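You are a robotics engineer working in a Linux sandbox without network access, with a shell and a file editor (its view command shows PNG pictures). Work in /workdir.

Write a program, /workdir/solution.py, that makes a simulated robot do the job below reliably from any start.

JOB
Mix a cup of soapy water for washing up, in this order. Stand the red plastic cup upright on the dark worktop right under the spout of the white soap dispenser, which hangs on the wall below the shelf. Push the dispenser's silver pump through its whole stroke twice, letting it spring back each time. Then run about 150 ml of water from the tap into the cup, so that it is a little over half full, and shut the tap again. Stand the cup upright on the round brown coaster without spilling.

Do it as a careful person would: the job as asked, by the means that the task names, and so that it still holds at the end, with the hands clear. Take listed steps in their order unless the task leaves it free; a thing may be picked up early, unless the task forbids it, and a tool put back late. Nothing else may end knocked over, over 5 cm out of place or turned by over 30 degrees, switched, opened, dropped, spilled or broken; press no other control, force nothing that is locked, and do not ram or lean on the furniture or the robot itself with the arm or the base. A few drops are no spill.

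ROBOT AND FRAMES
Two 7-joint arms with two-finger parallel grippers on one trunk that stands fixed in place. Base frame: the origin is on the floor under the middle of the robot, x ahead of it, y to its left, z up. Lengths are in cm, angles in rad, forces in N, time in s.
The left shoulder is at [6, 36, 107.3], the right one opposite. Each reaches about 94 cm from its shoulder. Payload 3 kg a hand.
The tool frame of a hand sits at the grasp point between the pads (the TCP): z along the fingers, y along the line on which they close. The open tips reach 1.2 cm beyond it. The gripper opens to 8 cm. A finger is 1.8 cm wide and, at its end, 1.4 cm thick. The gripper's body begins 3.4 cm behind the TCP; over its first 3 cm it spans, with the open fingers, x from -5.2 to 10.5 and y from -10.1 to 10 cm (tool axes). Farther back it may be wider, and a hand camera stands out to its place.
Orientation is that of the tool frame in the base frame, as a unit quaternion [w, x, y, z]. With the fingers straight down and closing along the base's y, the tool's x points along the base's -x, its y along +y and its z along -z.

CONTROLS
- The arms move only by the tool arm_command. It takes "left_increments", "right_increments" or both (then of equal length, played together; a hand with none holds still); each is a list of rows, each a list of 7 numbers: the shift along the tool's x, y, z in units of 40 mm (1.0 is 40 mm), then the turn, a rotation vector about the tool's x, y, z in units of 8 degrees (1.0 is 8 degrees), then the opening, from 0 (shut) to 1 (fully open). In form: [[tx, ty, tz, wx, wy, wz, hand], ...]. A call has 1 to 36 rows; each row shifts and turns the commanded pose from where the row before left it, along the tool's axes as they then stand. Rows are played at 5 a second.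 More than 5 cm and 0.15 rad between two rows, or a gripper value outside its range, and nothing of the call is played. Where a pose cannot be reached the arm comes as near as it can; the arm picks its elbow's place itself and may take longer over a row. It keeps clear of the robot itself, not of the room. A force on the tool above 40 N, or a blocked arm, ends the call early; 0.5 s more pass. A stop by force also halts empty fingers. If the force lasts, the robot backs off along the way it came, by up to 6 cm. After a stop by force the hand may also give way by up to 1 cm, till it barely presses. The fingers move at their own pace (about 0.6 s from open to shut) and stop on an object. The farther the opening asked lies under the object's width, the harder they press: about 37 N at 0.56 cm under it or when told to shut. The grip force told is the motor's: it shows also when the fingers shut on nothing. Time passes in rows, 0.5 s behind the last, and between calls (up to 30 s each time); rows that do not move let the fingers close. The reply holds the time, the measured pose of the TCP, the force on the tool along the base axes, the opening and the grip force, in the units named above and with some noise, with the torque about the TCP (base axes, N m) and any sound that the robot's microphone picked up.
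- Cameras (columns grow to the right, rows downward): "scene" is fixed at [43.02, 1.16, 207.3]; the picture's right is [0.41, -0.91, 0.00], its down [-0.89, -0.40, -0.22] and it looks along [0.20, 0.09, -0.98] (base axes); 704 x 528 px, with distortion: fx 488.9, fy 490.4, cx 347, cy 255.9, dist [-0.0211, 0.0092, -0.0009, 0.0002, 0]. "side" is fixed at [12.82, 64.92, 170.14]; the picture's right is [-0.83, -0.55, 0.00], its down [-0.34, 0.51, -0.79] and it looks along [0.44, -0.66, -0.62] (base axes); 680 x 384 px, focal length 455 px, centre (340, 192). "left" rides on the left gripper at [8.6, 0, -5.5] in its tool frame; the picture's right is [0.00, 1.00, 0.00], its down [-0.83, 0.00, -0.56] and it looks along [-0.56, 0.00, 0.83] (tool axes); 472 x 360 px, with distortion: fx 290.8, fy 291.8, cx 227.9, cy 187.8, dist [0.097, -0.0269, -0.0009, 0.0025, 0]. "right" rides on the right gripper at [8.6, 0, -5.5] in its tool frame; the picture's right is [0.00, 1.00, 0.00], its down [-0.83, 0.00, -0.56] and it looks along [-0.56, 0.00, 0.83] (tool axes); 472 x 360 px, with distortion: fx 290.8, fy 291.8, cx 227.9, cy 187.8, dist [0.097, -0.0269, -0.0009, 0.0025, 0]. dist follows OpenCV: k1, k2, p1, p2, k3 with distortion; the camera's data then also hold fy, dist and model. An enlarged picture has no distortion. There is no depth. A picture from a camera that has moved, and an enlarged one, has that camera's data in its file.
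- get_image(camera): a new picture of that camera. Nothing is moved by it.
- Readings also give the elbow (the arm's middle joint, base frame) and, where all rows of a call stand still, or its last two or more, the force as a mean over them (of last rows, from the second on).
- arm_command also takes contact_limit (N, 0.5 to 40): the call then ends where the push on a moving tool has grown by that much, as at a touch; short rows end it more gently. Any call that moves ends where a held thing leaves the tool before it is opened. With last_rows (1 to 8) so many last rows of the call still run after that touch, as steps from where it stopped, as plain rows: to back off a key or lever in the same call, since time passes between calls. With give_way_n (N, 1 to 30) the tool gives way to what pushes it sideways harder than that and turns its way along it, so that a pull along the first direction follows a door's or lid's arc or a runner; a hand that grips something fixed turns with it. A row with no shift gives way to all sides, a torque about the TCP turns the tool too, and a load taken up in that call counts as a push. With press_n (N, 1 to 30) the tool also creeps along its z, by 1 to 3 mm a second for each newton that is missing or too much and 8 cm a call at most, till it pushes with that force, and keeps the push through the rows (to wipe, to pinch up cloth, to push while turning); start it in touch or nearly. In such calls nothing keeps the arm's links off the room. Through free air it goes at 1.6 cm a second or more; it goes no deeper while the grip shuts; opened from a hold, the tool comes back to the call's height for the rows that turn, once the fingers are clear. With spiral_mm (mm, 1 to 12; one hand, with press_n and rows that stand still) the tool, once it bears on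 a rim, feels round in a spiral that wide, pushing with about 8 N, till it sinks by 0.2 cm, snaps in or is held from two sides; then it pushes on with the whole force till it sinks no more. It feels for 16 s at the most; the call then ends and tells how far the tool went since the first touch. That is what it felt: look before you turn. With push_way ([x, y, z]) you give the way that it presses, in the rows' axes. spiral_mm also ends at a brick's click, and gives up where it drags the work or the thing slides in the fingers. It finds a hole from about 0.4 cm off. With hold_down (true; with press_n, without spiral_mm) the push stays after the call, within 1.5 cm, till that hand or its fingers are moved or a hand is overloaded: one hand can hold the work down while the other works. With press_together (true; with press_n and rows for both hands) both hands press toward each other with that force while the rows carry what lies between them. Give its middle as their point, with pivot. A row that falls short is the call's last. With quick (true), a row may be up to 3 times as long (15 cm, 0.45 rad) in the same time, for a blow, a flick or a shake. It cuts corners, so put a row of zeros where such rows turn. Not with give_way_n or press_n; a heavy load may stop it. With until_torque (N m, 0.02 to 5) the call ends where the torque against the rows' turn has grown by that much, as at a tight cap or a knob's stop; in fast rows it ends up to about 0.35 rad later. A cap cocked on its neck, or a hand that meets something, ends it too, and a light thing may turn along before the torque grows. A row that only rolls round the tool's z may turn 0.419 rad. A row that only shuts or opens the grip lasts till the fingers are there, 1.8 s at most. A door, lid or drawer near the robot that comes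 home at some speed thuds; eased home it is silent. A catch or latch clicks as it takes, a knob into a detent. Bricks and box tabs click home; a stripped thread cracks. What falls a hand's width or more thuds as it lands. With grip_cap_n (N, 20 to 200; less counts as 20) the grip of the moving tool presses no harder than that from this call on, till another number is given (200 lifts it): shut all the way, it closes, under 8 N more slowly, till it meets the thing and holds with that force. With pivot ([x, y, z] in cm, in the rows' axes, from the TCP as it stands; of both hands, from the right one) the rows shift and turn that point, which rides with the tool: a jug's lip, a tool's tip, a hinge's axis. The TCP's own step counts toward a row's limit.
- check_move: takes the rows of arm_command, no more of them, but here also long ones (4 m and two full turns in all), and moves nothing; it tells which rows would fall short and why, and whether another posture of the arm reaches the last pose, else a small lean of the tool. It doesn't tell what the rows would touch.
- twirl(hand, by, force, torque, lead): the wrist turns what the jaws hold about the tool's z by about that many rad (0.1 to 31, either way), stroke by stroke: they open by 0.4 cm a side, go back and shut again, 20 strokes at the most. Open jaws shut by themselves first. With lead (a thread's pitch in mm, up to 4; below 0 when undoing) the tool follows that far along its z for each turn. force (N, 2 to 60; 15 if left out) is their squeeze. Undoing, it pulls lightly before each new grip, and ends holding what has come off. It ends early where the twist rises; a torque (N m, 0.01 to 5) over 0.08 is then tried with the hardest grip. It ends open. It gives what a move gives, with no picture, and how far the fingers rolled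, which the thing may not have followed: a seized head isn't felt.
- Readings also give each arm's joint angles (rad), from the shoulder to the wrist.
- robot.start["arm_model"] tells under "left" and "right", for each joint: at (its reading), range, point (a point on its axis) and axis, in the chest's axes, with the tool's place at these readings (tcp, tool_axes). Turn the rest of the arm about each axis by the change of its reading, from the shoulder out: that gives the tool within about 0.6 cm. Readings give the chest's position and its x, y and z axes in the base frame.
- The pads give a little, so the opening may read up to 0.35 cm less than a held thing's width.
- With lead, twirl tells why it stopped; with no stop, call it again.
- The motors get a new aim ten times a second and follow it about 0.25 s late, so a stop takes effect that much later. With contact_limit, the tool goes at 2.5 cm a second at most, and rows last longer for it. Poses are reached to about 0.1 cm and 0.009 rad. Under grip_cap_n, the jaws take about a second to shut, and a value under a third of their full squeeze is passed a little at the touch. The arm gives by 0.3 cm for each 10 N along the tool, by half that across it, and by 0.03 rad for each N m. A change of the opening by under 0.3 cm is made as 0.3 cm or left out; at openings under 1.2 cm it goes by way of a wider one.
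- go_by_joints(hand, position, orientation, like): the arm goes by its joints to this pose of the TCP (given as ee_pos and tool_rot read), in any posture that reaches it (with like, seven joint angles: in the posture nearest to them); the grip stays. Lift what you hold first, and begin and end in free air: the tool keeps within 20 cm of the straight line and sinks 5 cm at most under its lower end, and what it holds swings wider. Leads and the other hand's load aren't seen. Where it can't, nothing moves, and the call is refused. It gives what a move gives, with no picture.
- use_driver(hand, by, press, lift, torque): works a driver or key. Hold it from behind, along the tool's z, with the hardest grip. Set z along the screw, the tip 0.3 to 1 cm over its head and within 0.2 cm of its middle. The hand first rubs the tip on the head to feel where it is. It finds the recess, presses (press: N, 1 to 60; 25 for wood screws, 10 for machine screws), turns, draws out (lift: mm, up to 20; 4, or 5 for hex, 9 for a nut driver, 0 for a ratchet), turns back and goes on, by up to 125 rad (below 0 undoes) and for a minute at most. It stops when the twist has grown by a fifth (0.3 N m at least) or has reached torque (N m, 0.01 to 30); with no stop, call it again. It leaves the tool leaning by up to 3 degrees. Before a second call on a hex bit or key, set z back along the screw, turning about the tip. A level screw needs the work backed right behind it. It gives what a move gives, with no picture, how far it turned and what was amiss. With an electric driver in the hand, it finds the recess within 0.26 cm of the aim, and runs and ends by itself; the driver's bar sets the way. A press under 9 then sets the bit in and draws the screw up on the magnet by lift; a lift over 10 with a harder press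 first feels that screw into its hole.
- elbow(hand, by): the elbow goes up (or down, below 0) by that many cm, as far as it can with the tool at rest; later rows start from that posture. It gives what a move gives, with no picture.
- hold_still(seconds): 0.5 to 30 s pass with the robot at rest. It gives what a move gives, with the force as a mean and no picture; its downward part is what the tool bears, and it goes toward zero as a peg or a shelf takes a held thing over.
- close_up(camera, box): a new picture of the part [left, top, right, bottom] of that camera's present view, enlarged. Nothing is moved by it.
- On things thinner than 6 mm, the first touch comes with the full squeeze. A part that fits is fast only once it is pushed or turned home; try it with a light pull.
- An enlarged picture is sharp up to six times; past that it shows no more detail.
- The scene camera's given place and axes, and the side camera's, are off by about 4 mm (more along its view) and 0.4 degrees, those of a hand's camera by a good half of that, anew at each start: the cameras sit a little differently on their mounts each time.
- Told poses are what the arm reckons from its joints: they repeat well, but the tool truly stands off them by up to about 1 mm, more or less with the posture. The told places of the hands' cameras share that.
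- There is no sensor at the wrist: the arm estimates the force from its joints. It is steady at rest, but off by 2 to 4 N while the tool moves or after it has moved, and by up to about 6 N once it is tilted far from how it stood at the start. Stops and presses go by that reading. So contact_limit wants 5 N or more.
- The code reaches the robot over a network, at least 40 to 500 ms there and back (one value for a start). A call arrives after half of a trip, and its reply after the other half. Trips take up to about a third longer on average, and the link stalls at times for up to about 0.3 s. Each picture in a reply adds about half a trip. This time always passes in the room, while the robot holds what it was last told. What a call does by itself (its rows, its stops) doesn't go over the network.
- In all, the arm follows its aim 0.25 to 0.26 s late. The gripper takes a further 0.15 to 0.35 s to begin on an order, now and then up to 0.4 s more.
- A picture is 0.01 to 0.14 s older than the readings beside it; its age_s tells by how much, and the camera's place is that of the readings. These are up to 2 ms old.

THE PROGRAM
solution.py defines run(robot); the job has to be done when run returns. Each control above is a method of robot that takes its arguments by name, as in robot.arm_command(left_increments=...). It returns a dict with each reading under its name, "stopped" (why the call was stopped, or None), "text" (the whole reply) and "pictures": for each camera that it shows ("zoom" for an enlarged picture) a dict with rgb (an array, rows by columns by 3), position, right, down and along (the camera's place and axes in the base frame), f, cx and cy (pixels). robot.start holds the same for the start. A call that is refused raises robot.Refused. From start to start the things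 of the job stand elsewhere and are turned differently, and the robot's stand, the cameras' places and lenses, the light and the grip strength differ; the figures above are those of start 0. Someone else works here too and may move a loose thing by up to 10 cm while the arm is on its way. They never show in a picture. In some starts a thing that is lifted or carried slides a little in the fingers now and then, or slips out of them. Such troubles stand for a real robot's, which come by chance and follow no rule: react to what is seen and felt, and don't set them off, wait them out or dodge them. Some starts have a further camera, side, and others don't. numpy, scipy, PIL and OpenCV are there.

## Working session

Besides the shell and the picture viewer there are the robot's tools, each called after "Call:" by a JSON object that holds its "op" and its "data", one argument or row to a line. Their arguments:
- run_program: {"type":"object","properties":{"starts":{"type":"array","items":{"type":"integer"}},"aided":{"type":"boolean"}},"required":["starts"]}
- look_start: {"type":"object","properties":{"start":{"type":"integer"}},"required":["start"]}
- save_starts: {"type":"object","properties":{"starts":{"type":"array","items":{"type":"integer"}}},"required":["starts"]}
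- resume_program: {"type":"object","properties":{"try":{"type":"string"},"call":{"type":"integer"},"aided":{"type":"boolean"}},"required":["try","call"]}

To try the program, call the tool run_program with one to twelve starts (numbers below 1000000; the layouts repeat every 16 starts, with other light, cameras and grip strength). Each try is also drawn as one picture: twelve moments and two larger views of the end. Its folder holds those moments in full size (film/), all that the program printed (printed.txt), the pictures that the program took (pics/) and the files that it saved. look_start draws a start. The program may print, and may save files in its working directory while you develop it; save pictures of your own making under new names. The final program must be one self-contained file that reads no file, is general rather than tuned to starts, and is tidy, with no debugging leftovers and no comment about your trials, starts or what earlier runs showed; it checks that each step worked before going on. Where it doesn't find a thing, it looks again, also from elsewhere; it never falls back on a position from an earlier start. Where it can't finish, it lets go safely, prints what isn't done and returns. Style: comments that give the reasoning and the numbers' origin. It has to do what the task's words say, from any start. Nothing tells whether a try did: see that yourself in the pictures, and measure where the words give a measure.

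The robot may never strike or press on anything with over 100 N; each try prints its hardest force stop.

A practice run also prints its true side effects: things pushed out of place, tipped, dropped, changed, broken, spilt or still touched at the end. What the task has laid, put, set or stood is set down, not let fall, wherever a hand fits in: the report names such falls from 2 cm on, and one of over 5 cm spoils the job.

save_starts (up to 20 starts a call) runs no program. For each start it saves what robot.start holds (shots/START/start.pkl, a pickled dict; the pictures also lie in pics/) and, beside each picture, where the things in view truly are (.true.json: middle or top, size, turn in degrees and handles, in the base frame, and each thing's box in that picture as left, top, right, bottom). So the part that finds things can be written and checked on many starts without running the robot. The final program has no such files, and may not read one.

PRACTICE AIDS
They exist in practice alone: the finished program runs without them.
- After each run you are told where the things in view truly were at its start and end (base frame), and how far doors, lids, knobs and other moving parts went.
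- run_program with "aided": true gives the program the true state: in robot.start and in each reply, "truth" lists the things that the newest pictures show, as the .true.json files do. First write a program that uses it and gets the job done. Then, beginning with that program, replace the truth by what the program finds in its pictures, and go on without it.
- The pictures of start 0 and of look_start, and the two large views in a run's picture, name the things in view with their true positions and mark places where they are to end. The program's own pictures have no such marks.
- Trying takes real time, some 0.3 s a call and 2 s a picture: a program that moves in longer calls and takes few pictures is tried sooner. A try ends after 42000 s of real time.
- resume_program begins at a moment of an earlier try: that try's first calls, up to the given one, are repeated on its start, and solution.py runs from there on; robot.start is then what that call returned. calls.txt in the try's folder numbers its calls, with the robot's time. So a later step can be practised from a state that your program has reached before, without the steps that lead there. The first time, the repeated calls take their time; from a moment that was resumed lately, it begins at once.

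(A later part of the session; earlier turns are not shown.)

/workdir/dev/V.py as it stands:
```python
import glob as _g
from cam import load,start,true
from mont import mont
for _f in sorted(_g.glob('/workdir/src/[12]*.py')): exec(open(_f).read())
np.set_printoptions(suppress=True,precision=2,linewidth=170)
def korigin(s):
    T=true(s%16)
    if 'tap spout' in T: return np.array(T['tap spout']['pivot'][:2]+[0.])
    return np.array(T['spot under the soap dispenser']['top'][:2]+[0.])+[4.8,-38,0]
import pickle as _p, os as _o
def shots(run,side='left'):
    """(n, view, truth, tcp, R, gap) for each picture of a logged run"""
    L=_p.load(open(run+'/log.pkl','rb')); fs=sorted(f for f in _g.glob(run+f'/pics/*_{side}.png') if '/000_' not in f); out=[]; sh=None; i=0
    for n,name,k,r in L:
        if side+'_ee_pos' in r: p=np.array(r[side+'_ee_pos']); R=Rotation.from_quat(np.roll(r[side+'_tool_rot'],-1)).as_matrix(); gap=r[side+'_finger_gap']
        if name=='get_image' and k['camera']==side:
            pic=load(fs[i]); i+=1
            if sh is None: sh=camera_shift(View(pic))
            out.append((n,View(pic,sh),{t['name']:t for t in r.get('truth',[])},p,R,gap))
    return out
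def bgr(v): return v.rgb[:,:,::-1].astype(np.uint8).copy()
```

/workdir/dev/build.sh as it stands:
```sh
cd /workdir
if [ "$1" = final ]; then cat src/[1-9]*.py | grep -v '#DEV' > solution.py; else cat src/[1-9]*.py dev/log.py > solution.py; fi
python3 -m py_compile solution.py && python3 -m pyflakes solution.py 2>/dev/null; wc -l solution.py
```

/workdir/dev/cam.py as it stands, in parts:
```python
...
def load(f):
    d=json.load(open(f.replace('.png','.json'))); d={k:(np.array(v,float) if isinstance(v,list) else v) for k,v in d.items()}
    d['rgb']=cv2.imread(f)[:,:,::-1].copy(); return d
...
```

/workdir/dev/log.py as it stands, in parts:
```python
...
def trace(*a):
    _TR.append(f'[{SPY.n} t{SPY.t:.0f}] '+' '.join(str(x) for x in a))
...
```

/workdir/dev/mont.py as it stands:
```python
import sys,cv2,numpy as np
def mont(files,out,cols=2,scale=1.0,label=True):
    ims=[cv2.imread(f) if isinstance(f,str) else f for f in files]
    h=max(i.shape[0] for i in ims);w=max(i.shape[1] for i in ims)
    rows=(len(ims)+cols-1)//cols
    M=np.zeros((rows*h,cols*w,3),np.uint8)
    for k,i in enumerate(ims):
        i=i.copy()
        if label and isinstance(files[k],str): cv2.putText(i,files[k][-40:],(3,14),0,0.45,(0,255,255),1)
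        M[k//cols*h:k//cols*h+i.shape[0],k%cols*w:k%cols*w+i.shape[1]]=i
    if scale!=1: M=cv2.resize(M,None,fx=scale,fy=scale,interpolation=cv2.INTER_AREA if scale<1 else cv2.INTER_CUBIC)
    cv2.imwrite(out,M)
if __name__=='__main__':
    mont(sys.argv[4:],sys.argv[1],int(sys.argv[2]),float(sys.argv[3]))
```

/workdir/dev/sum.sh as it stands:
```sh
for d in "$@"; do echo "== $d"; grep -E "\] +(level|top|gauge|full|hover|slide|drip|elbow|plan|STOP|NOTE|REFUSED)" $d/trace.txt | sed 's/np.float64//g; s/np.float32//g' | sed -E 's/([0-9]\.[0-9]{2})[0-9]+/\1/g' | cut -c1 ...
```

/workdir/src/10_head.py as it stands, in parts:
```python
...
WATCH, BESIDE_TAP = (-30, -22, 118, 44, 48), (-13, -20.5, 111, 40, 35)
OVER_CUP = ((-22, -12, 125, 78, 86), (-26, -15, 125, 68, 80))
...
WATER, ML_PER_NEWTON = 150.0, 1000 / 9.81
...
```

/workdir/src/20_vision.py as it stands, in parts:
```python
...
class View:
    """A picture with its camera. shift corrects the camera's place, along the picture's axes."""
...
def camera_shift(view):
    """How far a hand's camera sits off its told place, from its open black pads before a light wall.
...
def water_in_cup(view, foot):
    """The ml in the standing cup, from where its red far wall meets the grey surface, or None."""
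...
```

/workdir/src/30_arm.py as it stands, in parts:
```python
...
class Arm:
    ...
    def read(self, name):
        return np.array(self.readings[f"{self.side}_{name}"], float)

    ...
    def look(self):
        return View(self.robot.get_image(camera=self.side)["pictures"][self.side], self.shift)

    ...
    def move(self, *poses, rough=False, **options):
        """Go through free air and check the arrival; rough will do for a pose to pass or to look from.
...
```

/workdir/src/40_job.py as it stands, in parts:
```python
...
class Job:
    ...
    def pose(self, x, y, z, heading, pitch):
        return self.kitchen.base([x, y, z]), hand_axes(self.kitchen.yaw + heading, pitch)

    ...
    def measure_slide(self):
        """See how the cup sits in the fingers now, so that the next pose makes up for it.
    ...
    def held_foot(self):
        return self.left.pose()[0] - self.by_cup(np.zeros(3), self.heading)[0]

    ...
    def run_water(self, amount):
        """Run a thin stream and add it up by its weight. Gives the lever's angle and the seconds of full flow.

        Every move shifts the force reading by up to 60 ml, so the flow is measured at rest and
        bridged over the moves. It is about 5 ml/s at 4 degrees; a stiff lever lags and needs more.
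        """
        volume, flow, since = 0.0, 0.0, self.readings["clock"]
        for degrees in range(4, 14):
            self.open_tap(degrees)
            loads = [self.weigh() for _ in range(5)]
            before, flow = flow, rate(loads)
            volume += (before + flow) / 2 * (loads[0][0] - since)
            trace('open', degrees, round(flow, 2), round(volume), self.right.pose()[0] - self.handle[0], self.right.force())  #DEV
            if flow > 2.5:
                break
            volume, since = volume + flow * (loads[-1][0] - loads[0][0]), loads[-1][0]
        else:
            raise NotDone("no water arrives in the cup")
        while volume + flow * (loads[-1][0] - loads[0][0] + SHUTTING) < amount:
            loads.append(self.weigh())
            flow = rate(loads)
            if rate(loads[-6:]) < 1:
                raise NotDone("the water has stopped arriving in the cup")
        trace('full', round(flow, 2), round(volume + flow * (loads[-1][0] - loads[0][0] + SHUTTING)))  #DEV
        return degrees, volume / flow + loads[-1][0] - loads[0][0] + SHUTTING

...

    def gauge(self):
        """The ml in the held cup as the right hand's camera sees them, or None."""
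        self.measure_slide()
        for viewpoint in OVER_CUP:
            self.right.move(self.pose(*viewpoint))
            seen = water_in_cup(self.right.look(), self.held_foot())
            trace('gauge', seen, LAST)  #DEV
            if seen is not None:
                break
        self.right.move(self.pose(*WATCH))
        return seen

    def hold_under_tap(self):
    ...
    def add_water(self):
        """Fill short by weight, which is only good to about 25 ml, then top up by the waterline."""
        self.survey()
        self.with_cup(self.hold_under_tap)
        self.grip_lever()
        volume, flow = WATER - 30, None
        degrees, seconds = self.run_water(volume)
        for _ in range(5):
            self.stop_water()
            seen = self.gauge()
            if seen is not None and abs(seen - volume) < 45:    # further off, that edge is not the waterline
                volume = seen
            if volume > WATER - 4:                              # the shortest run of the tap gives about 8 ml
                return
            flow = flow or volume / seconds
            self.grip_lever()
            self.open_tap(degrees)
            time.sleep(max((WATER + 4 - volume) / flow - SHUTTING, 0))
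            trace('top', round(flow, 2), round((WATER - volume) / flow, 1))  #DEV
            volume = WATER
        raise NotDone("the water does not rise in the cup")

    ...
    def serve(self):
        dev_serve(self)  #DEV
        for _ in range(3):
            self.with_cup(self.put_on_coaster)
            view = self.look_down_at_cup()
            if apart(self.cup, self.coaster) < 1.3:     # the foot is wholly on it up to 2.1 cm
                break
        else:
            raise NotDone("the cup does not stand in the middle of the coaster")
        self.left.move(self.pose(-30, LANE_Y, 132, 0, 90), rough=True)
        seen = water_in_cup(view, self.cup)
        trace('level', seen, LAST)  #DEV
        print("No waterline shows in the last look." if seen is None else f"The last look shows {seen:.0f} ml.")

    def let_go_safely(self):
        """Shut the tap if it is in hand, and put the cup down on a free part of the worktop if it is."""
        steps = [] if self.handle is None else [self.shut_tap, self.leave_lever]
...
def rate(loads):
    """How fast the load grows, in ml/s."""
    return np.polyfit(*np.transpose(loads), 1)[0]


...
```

```bash
cd /workdir; cat src/30_arm.py; sed -n 286,330p src/40_job.py
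```

```text
# ---------------------------------------------------------------- moving

class Stopped(NotDone):
    """A move ended early or short of its goal."""


def hand_axes(heading, pitch):
    """Tool axes with the fingers along heading, pitch under the level, and the camera below them."""
    return turn(UP, heading) @ turn([0, 1, 0], 90 + pitch)


def angle_between(a, b):
    return np.degrees(Rotation.from_matrix(a.T @ b).magnitude())


class Arm:
    """One arm. Rows count from the commanded pose, so that is kept in place and axes."""

    def __init__(self, robot, side, readings):
        self.robot, self.side, self.readings = robot, side, readings
        self.opening, self.shift = 1.0, np.zeros(3)
        self.place, self.axes = self.pose()

    def read(self, name):
        return np.array(self.readings[f"{self.side}_{name}"], float)

    def pose(self):
        return self.read("ee_pos"), Rotation.from_quat(np.roll(self.read("tool_rot"), -1)).as_matrix()

    def look(self):
        return View(self.robot.get_image(camera=self.side)["pictures"][self.side], self.shift)

    def rows(self, poses, speed, spin):
        """Rows through the poses at speed (cm/s) and spin (degrees/s), five to the second."""
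        place, axes, rows = self.place, self.axes, []
        for goal, goal_axes in poses:
            twist = np.degrees(Rotation.from_matrix(axes.T @ goal_axes).as_rotvec())
            count = max(1, int(np.ceil(5 * max(np.linalg.norm(goal - place) / speed, np.linalg.norm(twist) / spin))))
            for _ in range(count):
                row = np.concatenate([(goal - place) @ axes / 4, twist / 8]) / count
                rows.append(row.tolist() + [self.opening])
                axes = axes @ turn(twist / count, 1)
            place = goal
        return rows

    def play(self, poses, speed=14.0, spin=35.0, **options):
        """Go through the poses; returns why the robot stopped on the way, or None."""
        rows = self.rows(poses, speed, spin)
        for first in range(0, len(rows), 36):
            options[f"{self.side}_increments"] = rows[first:first + 36]
            self.readings.update(self.robot.arm_command(**options))
            if self.readings["stopped"]:
                self.place, self.axes = self.pose()
                return self.readings["stopped"]
        self.place, self.axes = poses[-1]
        return None

    def move(self, *poses, rough=False, **options):
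        """Go through free air and check the arrival; rough will do for a pose to pass or to look from.

        After a touch the robot resets its commanded pose, which shows as a small miss at the end
        of the next free move. The measured pose is then taken over and the miss made good.
        """
        goal, goal_axes = poses[-1]
        for _ in range(2):
            stop = self.play(poses, **options)
            if stop:
                raise Stopped(f"the {self.side} arm was {stop}")
            place, axes = self.pose()
            if np.linalg.norm(place - goal) < 0.22 and angle_between(axes, goal_axes) < 1:
                return
            self.place, self.axes, poses = place, axes, poses[-1:]
        most_cm, most_degrees = (2.5, 10) if rough else (0.5, 3)
        if np.linalg.norm(place - goal) > most_cm or angle_between(axes, goal_axes) > most_degrees:
            raise Stopped(f"the {self.side} arm does not reach {goal.round()}")

    def reaches(self, *poses):
        rows = self.rows(poses, speed=60, spin=120)
        return "fall short" not in self.robot.check_move(**{f"{self.side}_increments": rows})["text"]

    def swing(self, place, axes, like):
        """Go by the joints into the posture nearest to like; only for use high in free air."""
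        try:
            self.readings.update(self.robot.go_by_joints(
                hand=self.side, position=place.tolist(), like=list(like),
                orientation=np.roll(Rotation.from_matrix(axes).as_quat(), 1).tolist()))
            self.place, self.axes = self.pose()
        except self.robot.Refused:
            pass
        self.move((place, axes))

    def keep_elbow_up(self):
        """Rows let the elbow sink, and nothing keeps it off the dish rack. Its highest is 140 cm."""
        if self.read("elbow")[2] < 126:
            try:
                before = self.read("elbow")  #DEV
                self.readings.update(self.robot.elbow(hand=self.side, by=float(134 - self.read("elbow")[2])))
                trace('elbow', before, self.read("elbow"), self.pose()[0] - self.place)  #DEV
            except self.robot.Refused:
                pass

    def jaws(self, width, **options):
        """Open or shut the fingers to a width; returns the width that they come to."""
        self.opening = width / 8
        self.play([(self.place, self.axes)], **options)
        return float(self.read("finger_gap"))

    def force(self):
        return self.read("ft_force")

    def press_home(self, stop, way, axes, doubt):
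        """Push a moving part along way against its end stop, which the TCP meets within doubt of stop.

        A rigid stop met at over 0.1 cm/s trips the force guard, so the last bit is crept. Up to
        there each step is the way that is left, which also makes up for the arm's give under load.
        Returns whether the hand came to a stand at the stop, with the push rising.
        """
        lefts = [(stop - self.pose()[0]) @ way]
        for _ in range(30):
            step = max(lefts[-1] - doubt, 0.1)
            tripped = self.play([(self.place + step * way, axes)], speed=1.2 if step > 0.1 else 0.065, spin=10)
            lefts.append((stop - self.pose()[0]) @ way)
            trace('   home', round(step, 2), round(lefts[-1], 2), self.force(), tripped)  #DEV
            stands = len(lefts) > 3 and lefts[-4] - lefts[-1] < 0.07       # three steps of 0.1 cm add about 9 N
            if tripped or np.linalg.norm(self.force()) > 33 or (stands and lefts[-1] < doubt):
                return abs(min(lefts)) < doubt + 0.1
            if lefts[-1] < -doubt - 0.1:        # past the stop: the fingers are sliding off
                break
        return False


            points = np.linspace(a, b, 2 + int(apart(a, b) / 7))
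            for point in points if height > self.held_foot()[2] + 0.5 else points[1:]:
                if not any_seat:
                    self.check_seat()
                # The cup is round, so the heading may give way where the wrist's range runs out.
                foot = np.append(point[:2], height)
                self.heading = next((turned for turned in point[2] + np.array([0, 12, -12, 24])
                                     if self.left.reaches(self.by_cup(foot, turned))), point[2])
                if self.heading != point[2]: trace('slide HEADING', point, self.heading)  #DEV
                self.carry(foot)
                self.left.keep_elbow_up()
                self.measure_slide()
        self.carry(np.append(goal[:2], WORKTOP + HOVER))

    def touch_down(self):
        """Lower the cup until it bears on what is under it, at a heading at which the hand can also draw back."""
        hanging = self.held_foot()
        self.cup = np.append(hanging[:2], self.floor(hanging))
        if not self.left.reaches(*[self.by_cup(self.cup - 0.5 * UP, self.heading, back) for back in (0, 8)]):
            self.heading = self.heading_for(self.cup)
            trace('slide TURN', self.heading)  #DEV
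            self.carry(hanging)
        touched = self.left.play([self.by_cup(self.cup - 0.8 * UP, self.heading)], speed=0.4, contact_limit=5)
        trace('down', self.held_foot() - self.cup, self.left.force(), bool(touched))  #DEV
        if not touched and self.held_foot()[2] > self.cup[2] + 0.3:
            raise BadHold("the left arm does not get the cup down")

    def let_go(self):
        """Open the fingers and draw them back from round the cup."""
        self.left.jaws(8)
        self.holding, self.slide = False, np.zeros(4)
        place, axes = self.left.place, self.left.axes
        ahead = np.cross(axes[:, 1], UP)
        self.left.move((place - 3 * ahead + 0.3 * UP, axes), (place - 7 * ahead + 4 * UP, axes), rough=True, speed=6)

    def put_aside(self):
        """Stand the cup on the nearest free part of the worktop, if it is still in the fingers, and let go."""
        lane = self.kitchen.base([[x, LANE_Y + y, WORKTOP] for x in range(-44, -5, 2) for y in (-4, -2, 0, 2)])
        free = [place for place in lane if apart(place, self.coaster) > TOUCHING + 1.5
                and all(apart(place, edge) > 7 for edge in self.sponge)]        # room for the open fingers
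        for _ in range(4):
            if self.gripping():
                try:
                    # A move that was cut short has left its turn unfinished.
                    self.heading = np.degrees(np.arctan2(*self.left.axes[1::-1, 2])) - self.kitchen.yaw
```

```bash
cd /workdir; cp solution.py solution_v029.py; cp -r src src_v029; cat dev/log.py; cat dev/loads.py; cat dev/level.py; sh dev/build.sh
```

```text
# ---- DEV logging wrapper
import pickle as _pk
_TR=[]
def trace(*a):
    _TR.append(f'[{SPY.n} t{SPY.t:.0f}] '+' '.join(str(x) for x in a))
def dev_serve(job):
    if not FAKE_MOVE: return
    rng=np.random.default_rng(int(job.coaster[0]*1000))
    for _ in range(99):
        c=job.coaster+rng.uniform(4,10)*level(rng.uniform(0,360)); x,y,_=job.kitchen.local(c)
        if -46<x<1 and 32<y<45 and all(apart(c,e)>5.5 for e in job.sponge): break
    trace('hover FAKE',job.coaster,c); job.coaster=c
FAKE_MOVE=False
class _Spy:
    def __init__(s, r): s.r=r; s.start=r.start; s.Refused=r.Refused; s.log=[]; s.n=0; s.t=0
    def __getattr__(s, name):
        f=getattr(s.r,name)
        def call(**k):
            s.n+=1
            try: rep=f(**k)
            except s.r.Refused as e: trace('REFUSED',name,e); raise
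            s.t=rep.get('clock',s.t)
            s.log.append((s.n,name,{a:(b if 'incre' not in a else len(b)) for a,b in k.items()},{a:b for a,b in rep.items() if a!='pictures'}))
            if rep.get('stopped') and 'as much as was asked' not in rep['stopped']: trace('  STOP',rep['stopped'][:160])
            if 'chest axes' in rep['text']:
                rest=[l for l in rep['text'].split('chest axes')[1].split('\n')[1:] if l and not l.startswith('stop') and 'mean force' not in l]
                if rest: trace('  NOTE',rest)
            return rep
        return call
_run=run
def run(robot):
    global SPY
    SPY=_Spy(robot); np.set_printoptions(suppress=True,precision=2,linewidth=170)
    try: _run(SPY)
    finally:
        _pk.dump(SPY.log,open('log.pkl','wb')); open('trace.txt','w').write('\n'.join(_TR)+'\n')
import sys,pickle,numpy as np
np.set_printoptions(suppress=True,precision=1,linewidth=200)
for run in sys.argv[1:]:
    L=pickle.load(open(run+'/log.pkl','rb')); S=[]; print(run)
    for n,name,k,r in L:
        if name=='hold_still': S.append((r['clock'],-r['left_mean force'][2]*102))
        elif S:
            S=np.array(S); S-=S[0]; f=np.polyfit(*S.T,1); print('  T %.0f f %.2f'%(S[-1,0],f[0]),(S[:,1]-np.polyval(f,S[:,0])).round().astype(int)); S=[]
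import sys; sys.path.insert(0,'/workdir/dev')
import V
from V import *
for run in sys.argv[1:]:
  K=Kitchen(korigin(int(run.split('start')[1])),0); print(run)
  for n,v,T,p,R,gap in shots(run)[-3:]:
    if p[2]<105: continue
    e=find_cup(v,K,91.6); c=np.array(T['plastic cup']['centre'])-[0,0,5] if T else e
    if c is None: continue
    print('  ',n,water_in_cup(v,c),np.array(V.LAST),None if e is None else (e-c,water_in_cup(v,e)))
1224 solution.py
```

Call:
{"op": "run_program", "data": {
  "starts": [127],
  "aided": true
}}

```text
start 127: the program ran to its end; ended at 419 s after 309 calls; force stops 0; side effects: none; picture: runs/030_start127/film.png
truly, at the start (base frame, cm): plastic cup middle [34.4, 20.5, 96.0], turned 4.0 degrees; spot under the soap dispenser top [73.0, 21.0, 91.0], turned -90.0 degrees; dish soap pump middle [74.4, 21.0, 121.9], slid to -0.0 (shut 0.0, open 1.1); coaster middle [48.5, 26.3, 91.3], turned -106.0 degrees; tap spout middle [70.0, -17.0, 118.2], turned to 0.0 degrees (shut 0.0, open 60.0); tumbler middle [72.6, 19.0, 161.6], turned -90.0 degrees; tumbler middle [72.6, 10.0, 161.6], turned -90.0 degrees
truly, at the end (base frame, cm): plastic cup middle [48.5, 26.3, 96.6], turned 14.0 degrees; spot under the soap dispenser top [73.0, 21.0, 91.0], turned -90.0 degrees; dish soap pump middle [74.4, 21.0, 121.9], slid to -0.0 (shut 0.0, open 1.1); coaster middle [48.5, 26.3, 91.3], turned -106.0 degrees; tap spout middle [70.0, -17.0, 118.2], turned to 0.0 degrees (shut 0.0, open 60.0); tumbler middle [72.6, 19.0, 161.6], turned -90.0 degrees; tumbler middle [72.6, 10.0, 161.6], turned -90.0 degrees; tap lever middle [77.8, -23.0, 98.2], turned to 0.0 degrees (shut 0.0, open 40.0); sponge middle [36.9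, 33.0, 92.6]
truly, parts that move: dish soap pump slides from 0 (shut) to 11 (open) mm: -0 at the start, -0 to 11 on the way, -0 at the end; tap spout turns from 0 (shut) to 60 (open) degrees: 0 at the start, 0 to 0 on the way, 0 at the end; tap lever turns from 0 (shut) to 40 (open) degrees: 0 at the start, 0 to 4.3 on the way, 0 at the end
The last look shows 148 ml.
The cup of soapy water stands on the coaster.
```

```bash
cd /workdir; grep -E "open|full|drip|gauge|top|level|lever" runs/030_start127/trace.txt; python3 dev/loads.py runs/030_start127; python3 dev/flow.py runs/030_start127
cat > /tmp/g.py <<'E'
import sys; sys.path.insert(0,'/workdir/dev')
import V
from V import *
import pickle
L=pickle.load(open('runs/030_start127/log.pkl','rb'))
r=[r for n,name,k,r in L if name=='hold_still'][-1]
p=np.array(r['left_ee_pos']); R=Rotation.from_quat(np.roll(r['left_tool_rot'],-1)).as_matrix()
foot=p+0.8*R[:,2]-[0,0,7.9]; print(foot)
d='runs/029_start127/pics/'
sh=camera_shift(View(load(d+'004_right.png')))
for n in ('251','289'):
    print(water_in_cup(View(load(d+n+'_right.png'),sh),foot),V.LAST)
E
python3 /tmp/g.py
cat > solution.py <<'E'
import numpy as np
def run(robot):
    S=[]
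    for _ in range(14):
        r=robot.hold_still(seconds=0.8); S.append((r['clock'],-r['left_mean force'][2]*102))
        print(S[-1],[t['now'] for t in r.get('truth',[]) if t['name']=='tap lever'])
    S=np.array(S); print(np.polyfit(*S[:5].T,1)[0],np.polyfit(*S.T,1)[0])
E
```

```text
[163 t204] lever [ 77.84 -23.47 104.81] 1.19 [-2.1 -1.4  0.2]
[169 t212] open 4 4.08 5 [-0.62  0.02 -0.02] [ 0.  -0.7 -0.7]
[181 t229] full 5.01 124
[198 t257] drip -0.27
[205 t269] gauge 126.31056458032941 (np.float32(0.10096867), np.float64(5.499999999999999), np.float64(10.199999999999998), np.float64(0.6958344840941724))
[215 t284] lever [ 77.77 -23.48 104.82] 1.19 [-2.2 -1.3 -1.6]
[216 t285] top 5.09 4.7
[234 t318] drip 0.37
[241 t328] gauge 143.4242628243879 (np.float32(0.098703206), np.float64(6.099999999999999), np.float64(10.199999999999998), np.float64(0.8227949556130625))
[250 t340] lever [ 77.79 -23.49 104.82] 1.19 [-4.6 -1.1 -2. ]
[251 t342] top 5.09 1.3
[269 t372] drip 0.89
[276 t381] gauge 152.1789161538355 (np.float32(0.09237988), np.float64(6.449999999999998), np.float64(10.249999999999996), np.float64(0.7122903069159534))
[309 t419] level 147.7850010310817 (np.float32(0.06523049), np.float64(6.199999999999998), np.float64(10.149999999999997), np.float64(-1.3666853171964188))
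runs/030_start127
  T 23 f 5.01 [ 1  2  0 -1 -3 -2 -1 -2  1  3  2  1  0  1 -1  0 -2]
  T 10 f -0.28 [ 1  0  0  0 -2 -1  0  2]
  T 10 f 0.37 [-2  0  0  1  1  2 -2 -1]
  T 10 f 0.89 [ 0  0  0  0  0  1  0 -1]
runs/030_start127 (1.2, 3.8, 3.9) (2.7, 3.9, 3.9) (4.1, 4.0, 4.0) (6.9, 4.1, 4.1) (11.1, 4.2, 4.2) (16.8, 4.3, 4.3) (25.3, 4.3, 4.3) (26.5, 2.5, 2.5) (27.3, 1.7, 1.5) (29.5, 1.1, 0.9) (31.7, 0.6, 0.3) (81.2, 3.7, 3.5) (86.4, 2.8, 2.6) (87.4, 2.0, 1.9) (88.2, 1.0, 0.8) (90.4, 0.7, 0.5) (92.6, 0.4, 0.1) (138.0, 3.1, 3.4) (139.8, 2.8, 3.1) (140.8, 1.9, 2.0) (141.6, 1.5, 1.5) (143.9, 1.1, 1.1) (146.1, 0.5, 0.6)
[ 57.99 -16.24  92.41]
186.98126884012203 (np.float32(0.078753926), np.float64(7.699999999999998), np.float64(10.349999999999998), np.float64(0.7837549485050133))
217.24771223943984 (np.float32(0.071557075), np.float64(8.699999999999998), np.float64(10.349999999999998), np.float64(0.7765381165753986))
```

Call:
{"op": "resume_program", "data": {
  "try": "029_start127",
  "call": 173,
  "aided": true
}}

```text
start 127: the program ran to its end; ended at 231 s after 14 calls; force stops 0; side effects: beaker is still touched; sink sink tap lever is still touched; picture: runs/031_start127/film.png
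truly, at the start (base frame, cm): plastic cup middle [34.4, 20.5, 96.0], turned 4.0 degrees; spot under the soap dispenser top [73.0, 21.0, 91.0], turned -90.0 degrees; dish soap pump middle [74.4, 21.0, 121.9], slid to -0.0 (shut 0.0, open 1.1); coaster middle [48.5, 26.3, 91.3], turned -106.0 degrees; tap spout middle [70.0, -17.0, 118.2], turned to 0.0 degrees (shut 0.0, open 60.0); tumbler middle [72.6, 19.0, 161.6], turned -90.0 degrees; tumbler middle [72.6, 10.0, 161.6], turned -90.0 degrees
truly, at the end (base frame, cm): plastic cup middle [58.0, -16.2, 97.6], turned -33.0 degrees; spot under the soap dispenser top [73.0, 21.0, 91.0], turned -90.0 degrees; dish soap pump middle [74.4, 21.0, 121.9], slid to -0.0 (shut 0.0, open 1.1); coaster middle [48.5, 26.3, 91.3], turned -106.0 degrees; tap lever middle [77.6, -23.0, 98.2], turned to 4.7 degrees (shut 0.0, open 40.0); tap spout middle [70.0, -17.0, 118.2], turned to 0.0 degrees (shut 0.0, open 60.0); plug middle [77.2, 2.0, 92.6], turned -90.0 degrees
truly, parts that move: dish soap pump slides from 0 (shut) to 11 (open) mm: -0 at the start, -0 to 11 on the way, -0 at the end; tap spout turns from 0 (shut) to 60 (open) degrees: 0 at the start, 0 to 0 on the way, 0 at the end; tap lever turns from 0 (shut) to 40 (open) degrees: 0 at the start, 0 to 4.7 on the way, 4.7 at the end
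(212.7, 176.46) [4.2]
(214.1, 183.6) [4.2]
(215.5, 189.72) [4.3]
(216.9, 198.9) [4.3]
(218.3, 154.02) [4.4]
(219.8, 162.18) [4.4]
(221.2, 168.29999999999998) [4.5]
(222.6, 175.44) [4.5]
(224.0, 182.58) [4.5]
(225.4, 189.72) [4.6]
(226.8, 195.84) [4.6]
(228.2, 202.98) [4.6]
(229.6, 210.12) [4.7]
(231.1, 216.24) [4.7]
-2.1128571428571195 1.791244871762597
```

```bash
cd /workdir; cp solution_v029.py solution.py; for r in runs/0{19,20,21,22,23,24,25,26,28}_*; do [ -f $r/trace.txt ] && echo $(basename $r) $(grep -E "\] (open|full|drip|gauge|top|level)" $r/trace.txt | sed -E 's/^\[[^]]*\] //; s/ [\[(].*//; s/([0-9]+\.[0-9]{2})[0-9]+/\1/g' | tr '\n' '|'); done
```

```text
021_start48 open 4 3.82 4|full 4.1 124|drip -0.08|gauge 153.65|level 146.32|
021_start53 open 4 4.58 5|full 4.45 123|drip -0.68|gauge 131.95|top 4.76 3.8|drip 0.43|gauge 152.17|level 139.09|
021_start54 open 4 4.11 4|full 5.04 124|drip -0.41|gauge 131.95|top 5.37 3.4|drip 0.36|gauge 149.24|level 147.78|
021_start55 open 4 5.03 6|full 4.65 124|drip -0.36|gauge 141.97|top 5.31 1.5|drip -0.01|gauge 150.71|level 146.32|
021_start56 open 4 5.41 7|full 5.9 128|drip 1.35|drip 0.17|gauge 136.22|top 6.27 2.2|drip 0.22|gauge 155.12|level 150.71|
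021_start57 open 4 3.86 6|full 4.22 123|drip 0.01|gauge 122.11|top 4.18 6.7|drip -0.02|gauge 152.17|level 146.32|
021_start58 open 4 5.26 7|full 5.05 124|drip -0.01|gauge 134.80|top 5.48 2.8|drip 0.16|gauge 150.71|level 144.87|
021_start59 open 4 4.37 4|full 5.39 125|drip -0.1|gauge 130.53|top 5.62 3.5|drip -0.79|gauge 153.65|level 146.32|
021_start60 open 4 3.7 4|full 4.64 122|drip -1.14|gauge 136.22|top 5.19 2.7|drip -0.57|gauge 144.87|top 5.19 1.0|drip 0.37|gauge 150.71|level 150.71|
021_start61 open 4 4.24 4|full 4.74 126|drip 0.45|gauge 129.12|top 4.85 4.3|drip 0.34|gauge 149.24|level 147.78|
022_start62 open 4 4.3 6|full 4.89 127|drip 0.11|gauge 127.71|top 4.91 4.5|drip 0.45|gauge 150.71|level 147.78|
022_start63 open 4 3.89 5|full 4.58 120|drip -0.1|gauge 130.53|top 4.98 3.9|drip -0.27|gauge 153.65|
022_start64 open 4 3.53 5|full 4.07 123|drip -0.01|gauge 136.22|top 4.52 3.0|drip -0.12|gauge 158.08|level 150.71|
022_start65 open 4 5.13 5|full 5.59 125|drip -0.62|gauge 127.71|top 5.71 3.9|drip -0.32|gauge 139.09|top 5.71 1.9|drip 0.05|gauge 152.17|level 146.32|
022_start66 open 4 5.12 6|full 5.23 127|drip 0.75|gauge 124.90|top 5.15 4.9|drip -0.04|gauge 149.24|level 141.97|
022_start67 open 4 3.02 4|full 3.64 122|drip -0.18|gauge 122.11|top 3.65 7.6|drip 0.11|gauge 156.60|level 156.60|
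022_start68 open 4 4.74 5|full 4.29 122|drip -0.52|gauge 124.90|top 4.41 5.7|drip -0.93|gauge 155.12|level 146.32|
022_start69 open 4 3.9 5|full 4.83 122|drip -0.4|gauge 143.42|top 5.68 1.2|drip -0.08|gauge 155.12|
022_start70 open 4 3.79 4|full 3.94 121|drip -0.02|gauge 133.37|top 4.36 3.8|drip 0.11|gauge 153.65|level 155.12|
022_start71 open 4 3.75 5|full 4.2 122|drip -0.14|gauge 127.71|top 4.4 5.1|drip 0.15|gauge 155.12|level 150.71|
022_start72 open 4 4.67 5|full 5.02 125|drip 0.33|gauge 124.90|top 5.01 5.0|drip 0.2|gauge 144.87|top 5.01 1.0|drip 0.03|gauge 153.65|level 150.71|
022_start73 open 4 4.6 5|full 5.23 123|drip 0.83|gauge 136.22|top 5.8 2.4|drip 0.26|gauge 150.71|level 147.78|
023_start74 open 4 4.27 6|full 4.06 123|drip -0.49|gauge 137.66|top 4.54 2.7|drip -0.17|gauge 150.71|level 143.42|
023_start75 open 4 3.09 3|full 5.19 129|drip -0.34|gauge 130.53|top 5.27 3.7|drip -0.69|gauge 143.42|top 5.27 1.2|drip 0.55|gauge 155.12|level 150.71|
023_start76 open 4 3.9 5|full 4.29 126|drip 0.56|gauge 136.22|top 4.63 3.0|drip -0.48|gauge 149.24|level 146.32|
023_start77 open 4 3.77 4|full 5.04 125|drip -0.05|gauge 124.90|top 5.01 5.0|drip -0.4|gauge 143.42|top 5.01 1.3|drip -0.12|gauge 159.57|level 158.08|
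023_start78 open 4 4.51 5|full 5.31 129|drip -0.1|gauge 139.09|top 5.74 1.9|drip -0.32|gauge 158.08|level 149.24|
023_start79 open 4 6.41 7|full 5.58 127|drip -0.24|gauge 130.53|top 5.72 3.4|drip 0.45|gauge 147.78|level 144.87|
023_start80
023_start81 open 4 4.1 5|full 4.61 124|drip 0.23|gauge 133.37|top 4.94 3.4|drip 0.5|gauge 152.17|level 146.32|
023_start84 open 4 4.82 7|full 4.98 129|drip 0.19|gauge 149.24|level 140.53|
023_start85 open 4 5.68 6|full 5.44 126|drip 0.79|gauge 133.37|top 5.76 2.9|drip 0.66|gauge 143.42|top 5.76 1.1|drip -0.34|gauge 153.65|level 141.97|
023_start87 open 4 4.29 5|full 4.41 125|drip 0.14|gauge 141.97|top 5.0 1.6|drip -0.27|gauge 155.12|level 149.24|
023_start88 open 4 3.57 4|full 3.97 121|drip 0.72|gauge 119.33|top 3.93 7.8|drip 0.5|gauge 149.24|level 149.24|
024_start40 open 4 5.47 7|full 5.49 123|drip 0.16|gauge 141.97|top 6.33 1.3|drip -0.34|gauge 150.71|level 147.78|
024_start70 open 4 3.24 4|full 3.6 122|drip 0.04|gauge 136.22|top 4.03 3.4|drip 0.1|gauge 153.65|level 147.78|
024_start73 open 4 4.15 5|full 4.77 126|drip 0.24|gauge 136.22|top 5.17 2.7|drip -0.04|gauge 159.57|level 152.17|
024_start80 open 4 3.63 4|full 4.15 122|drip 0.58|gauge 155.12|level 149.24|
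025_start100 open 4 5.21 5|full 4.86 126|drip -0.47|gauge 136.22|top 5.25 2.6|drip 1.07|drip -0.71|gauge 146.32|level 141.97|
025_start101 open 4 3.71 5|full 4.15 127|drip -0.57|gauge 140.53|top 4.59 2.1|drip 0.66|gauge 150.71|level 146.32|
025_start90 open 4 2.85 3|full 3.36 123|drip 0.29|gauge 129.12|top 3.52 5.9|drip 0.39|gauge 149.24|level 147.78|
025_start91 open 4 5.1 5|full 4.81 125|drip 1.07|drip -0.62|gauge 147.78|level 141.97|
025_start92 open 4 3.52 5|full 3.37 121|drip 0.18|gauge 131.95|top 3.69 4.9|drip -0.09|gauge 155.12|level 152.17|
025_start93 open 4 2.87 4|full 4.5 126|drip -0.15|gauge 131.95|top 4.71 3.8|drip 0.54|gauge 155.12|level 149.24|
025_start94 open 4 4.62 6|full 4.3 125|drip 0.67|gauge 143.42|top 4.95 1.3|drip 1.45|drip -0.42|gauge 150.71|level 150.71|
025_start95 open 4 5.31 7|full 4.94 128|drip 0.03|gauge 134.80|top 5.22 2.9|drip 0.24|gauge 146.32|level 141.97|
025_start96 open 4 3.64 5|full 3.88 124|drip 0.03|gauge 134.80|top 4.2 3.6|drip 0.22|gauge 161.06|level 155.12|
025_start97 open 4 4.14 5|full 4.46 121|drip -0.3|gauge 127.71|top 4.7 4.7|drip -0.32|gauge 155.12|level 147.78|
025_start98 open 4 4.06 5|full 4.2 121|drip 0.06|gauge 129.12|top 4.5 4.6|drip -0.06|gauge 150.71|level 149.24|
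025_start99 open 4 2.83 3|full 3.44 125|drip -0.02|gauge 146.32|level 139.09|
```

```bash
cd /workdir; cat > dev/steps.py <<'E'
import glob,pickle,numpy as np
np.set_printoptions(suppress=True,precision=1,linewidth=200)
def rate(loads):
    times, values = np.transpose(loads)
    gains = np.diff(values)
    usual = np.median(gains / np.diff(times)) * np.diff(times)
    return np.polyfit(times, np.cumsum([0, *np.where(np.abs(gains - usual) < 8, gains, usual)]), 1)[0]
D=[];E=[]
for f in sorted(glob.glob('runs/0[12]*/log.pkl')+glob.glob('runs/03*/log.pkl')):
    try: L=pickle.load(open(f,'rb'))
    except Exception: continue
    S=[]
    for e in L:
        if len(e)!=4: break
        n,name,k,r=e
        if name=='hold_still' and k['seconds']==0.8: S.append((r['clock'],-r['left_mean force'][2]*102))
        elif S:
            S=np.array(S)
            if len(S)>4:
                d=np.diff(S[:,1]); d-=np.median(d/np.diff(S[:,0]))*np.diff(S[:,0]); D+=list(d)
                E.append(rate(S)-np.polyfit(*S.T,1)[0])
                if np.abs(d).max()>6: print(f,d,round(np.polyfit(*S.T,1)[0],2),round(rate(S),2))
            S=[]
D=np.abs(D); print(len(D),np.percentile(D,[50,90,99,99.9]),np.sort(np.abs(E))[-5:])
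S=[(212.7,176.46),(214.1,183.6),(215.5,189.72),(216.9,198.9),(218.3,154.02),(219.8,162.18),(221.2,168.3),(222.6,175.44)]
print([round(rate(S[i:i+5]),2) for i in range(4)])
E
python3 dev/steps.py
```

```text
runs/010_start3/log.pkl [-2.  -0.   7.1 -4.1  1.   5.1  0.6 -1.  -0.   3.1 -4.1 -1.   5.1 -1.   5.1 -3.5  2.   2.  -0. ] 4.93 4.93
runs/010_start3/log.pkl [-2.   1.   0.   0.1 -2.   6.1  0. ] -0.38 -0.38
runs/010_start5/log.pkl [ 2.5  3.1 -1.6 -2.  -0.6 -5.1 -2.6  0.  -1.   0.4  1.   6.5 -0.4  4.5 -0.6  0.   3.5  1.4 -4.5] 4.35 4.35
runs/011_start21/log.pkl [-6.1 -2.  -1.  -0.  -2.   0.6  2.   0.   2.   1.   0.6 -1.   2.  -0.   2.  -2.   1.  -1.5  2.   1.   0. ] 4.58 4.58
runs/012_start43/log.pkl [ 1.5 -1.   3.6 -1.   0.  -1.5  0.  -1.   2.6 -1.   1.5  1.   1.5 -2.   1.  -0.5 -1.   1.5 -6.1] 5.2 5.2
runs/017_start32/log.pkl [ 0.   0.  -0.   0.   1.  -1.   1.   1.  -1.   1.  -1.   4.1 -3.1  1.  -6.1  1.  -0.  -1.  -1.   0.   2.   1.  -2.  -1.  -2.  -3.1  3.1 -0. ] 3.45 3.45
runs/021_start56/log.pkl [-2.6  2.  -1.6  2.   1.5 -0.   0.  -0.5  1.   7.6  0. ] 5.9 5.9
runs/021_start56/log.pkl [ 0.   1.1 -6.1 -4.1 -0.9  0.   2.2] 0.17 0.17
runs/021_start60/log.pkl [-2.   0.4 -1.  -1.6 -0.6 -3.1  2.5  6.1  0.4  0.  -0.6  0.   0.4 -1.   1.5  1.  -0.6  2.5] 4.64 4.64
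runs/022_start63/log.pkl [-5.1  4.5 -0.  -6.1 -4.1  3.1  1.   1.   1.   3.1  3.1 -2.  -0.  -1.   0. ] 4.59 4.59
runs/022_start67/log.pkl [-0.7 -1.7  0.4 -2.  -0.  -0.7 -2.   0.4  0.4 -0.7 -1.   0.4 -1.7  0.   1.4  1.   8.2  3.4  1.4] 3.64 3.45
runs/022_start68/log.pkl [ 2.  -0.1 -2.1  0.  -1.1  1.   6.1] -0.52 -0.52
runs/025_start101/log.pkl [-4.5  2.   1.  -2.4  1.  -0.8  3.7  0.  -2.4 -3.5  2.  -1.   8.8  1.6 -0.4] 4.15 3.88
runs/025_start101/log.pkl [ 0.   1.   5.2  1.   0.  -6.1 -2. ] 0.66 0.66
2750 [1.  3.1 5.1 7.3] [0.  0.  0.  0.2 0.3]
[np.float64(5.25), np.float64(5.4), np.float64(5.29), np.float64(4.92)]
```

```bash
cd /workdir; python3 - <<'E'
p='src/40_job.py'; s=open(p).read()
def rep(a,b):
    global s
    assert s.count(a)==1,a
    s=s.replace(a,b)
rep('''    """How fast the load grows, in ml/s."""
    return np.polyfit(*np.transpose(loads), 1)[0]
''','''    """How fast the load grows, in ml/s. Jumps of the reading beyond its scatter of 0.1 N are left out."""
    times, values = np.transpose(loads)
    gains = np.diff(values)
    usual = np.median(gains / np.diff(times)) * np.diff(times)
    gains = np.where(np.abs(gains - usual) < 0.1 * ML_PER_NEWTON, gains, usual)
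    return np.polyfit(times, np.cumsum([0, *gains]), 1)[0]
''')
rep('''            before, flow = flow, rate(loads)
''','''            before, flow = flow, max(rate(loads), 0)
''')
rep('''    def gauge(self):
        """The ml in the held cup as the right hand's camera sees them, or None."""
        self.measure_slide()
        for viewpoint in OVER_CUP:
            self.right.move(self.pose(*viewpoint))
            seen = water_in_cup(self.right.look(), self.held_foot())
            trace('gauge', seen, LAST)  #DEV
            if seen is not None:
                break
        self.right.move(self.pose(*WATCH))
        return seen
''','''    def gauge(self, reckoned):
        """The ml in the held cup by its waterline, from a second place too if that is far from what was reckoned.

        Of three figures the middle one counts, and of two the higher, as water cannot be taken out again.
        """
        self.measure_slide()
        figures = [reckoned]
        for viewpoint in OVER_CUP:
            self.right.move(self.pose(*viewpoint))
            seen = water_in_cup(self.right.look(), self.held_foot())
            trace('gauge', seen, LAST)  #DEV
            if seen is not None and abs(seen - reckoned) < 20:
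                figures = [seen]
                break
            if seen is not None:
                figures.append(seen)
        self.right.move(self.pose(*WATCH))
        return sorted(figures)[len(figures) // 2]
''')
rep('''            seen = self.gauge()
            if seen is not None and abs(seen - volume) < 45:    # further off, that edge is not the waterline
                volume = seen
            if volume > WATER - 4:                              # the shortest run of the tap gives about 8 ml
''','''            volume = self.gauge(volume)
            if volume > WATER - 4:          # the shortest run of the tap gives about 8 ml
''')
rep('''        print("No waterline shows in the last look." if seen is None else f"The last look shows {seen:.0f} ml.")
''','''        print("No waterline shows in the last look." if seen is None else f"The last look shows {seen:.0f} ml.")
        if seen is not None and abs(seen - WATER) > 25:
            print(f"Not done as asked: the cup should hold about {WATER:.0f} ml.")
''')
open(p,'w').write(s)
E
sh dev/build.sh; cat dev/brief.sh
```

```text
1235 solution.py
sh dev/sum.sh "$@" | grep -E "==|full|gauge|level|slide|SPONGE|STOP" | sed -E 's/\(\(.*//; s/^\[[^]]*\]//; s/STOP stopped in row [0-9]+ \((left|right) hand\): (.{22}).*/STOP \1 \2/' | tr '\n' ' ' | sed 's/== runs\//\n/g'; echo
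```

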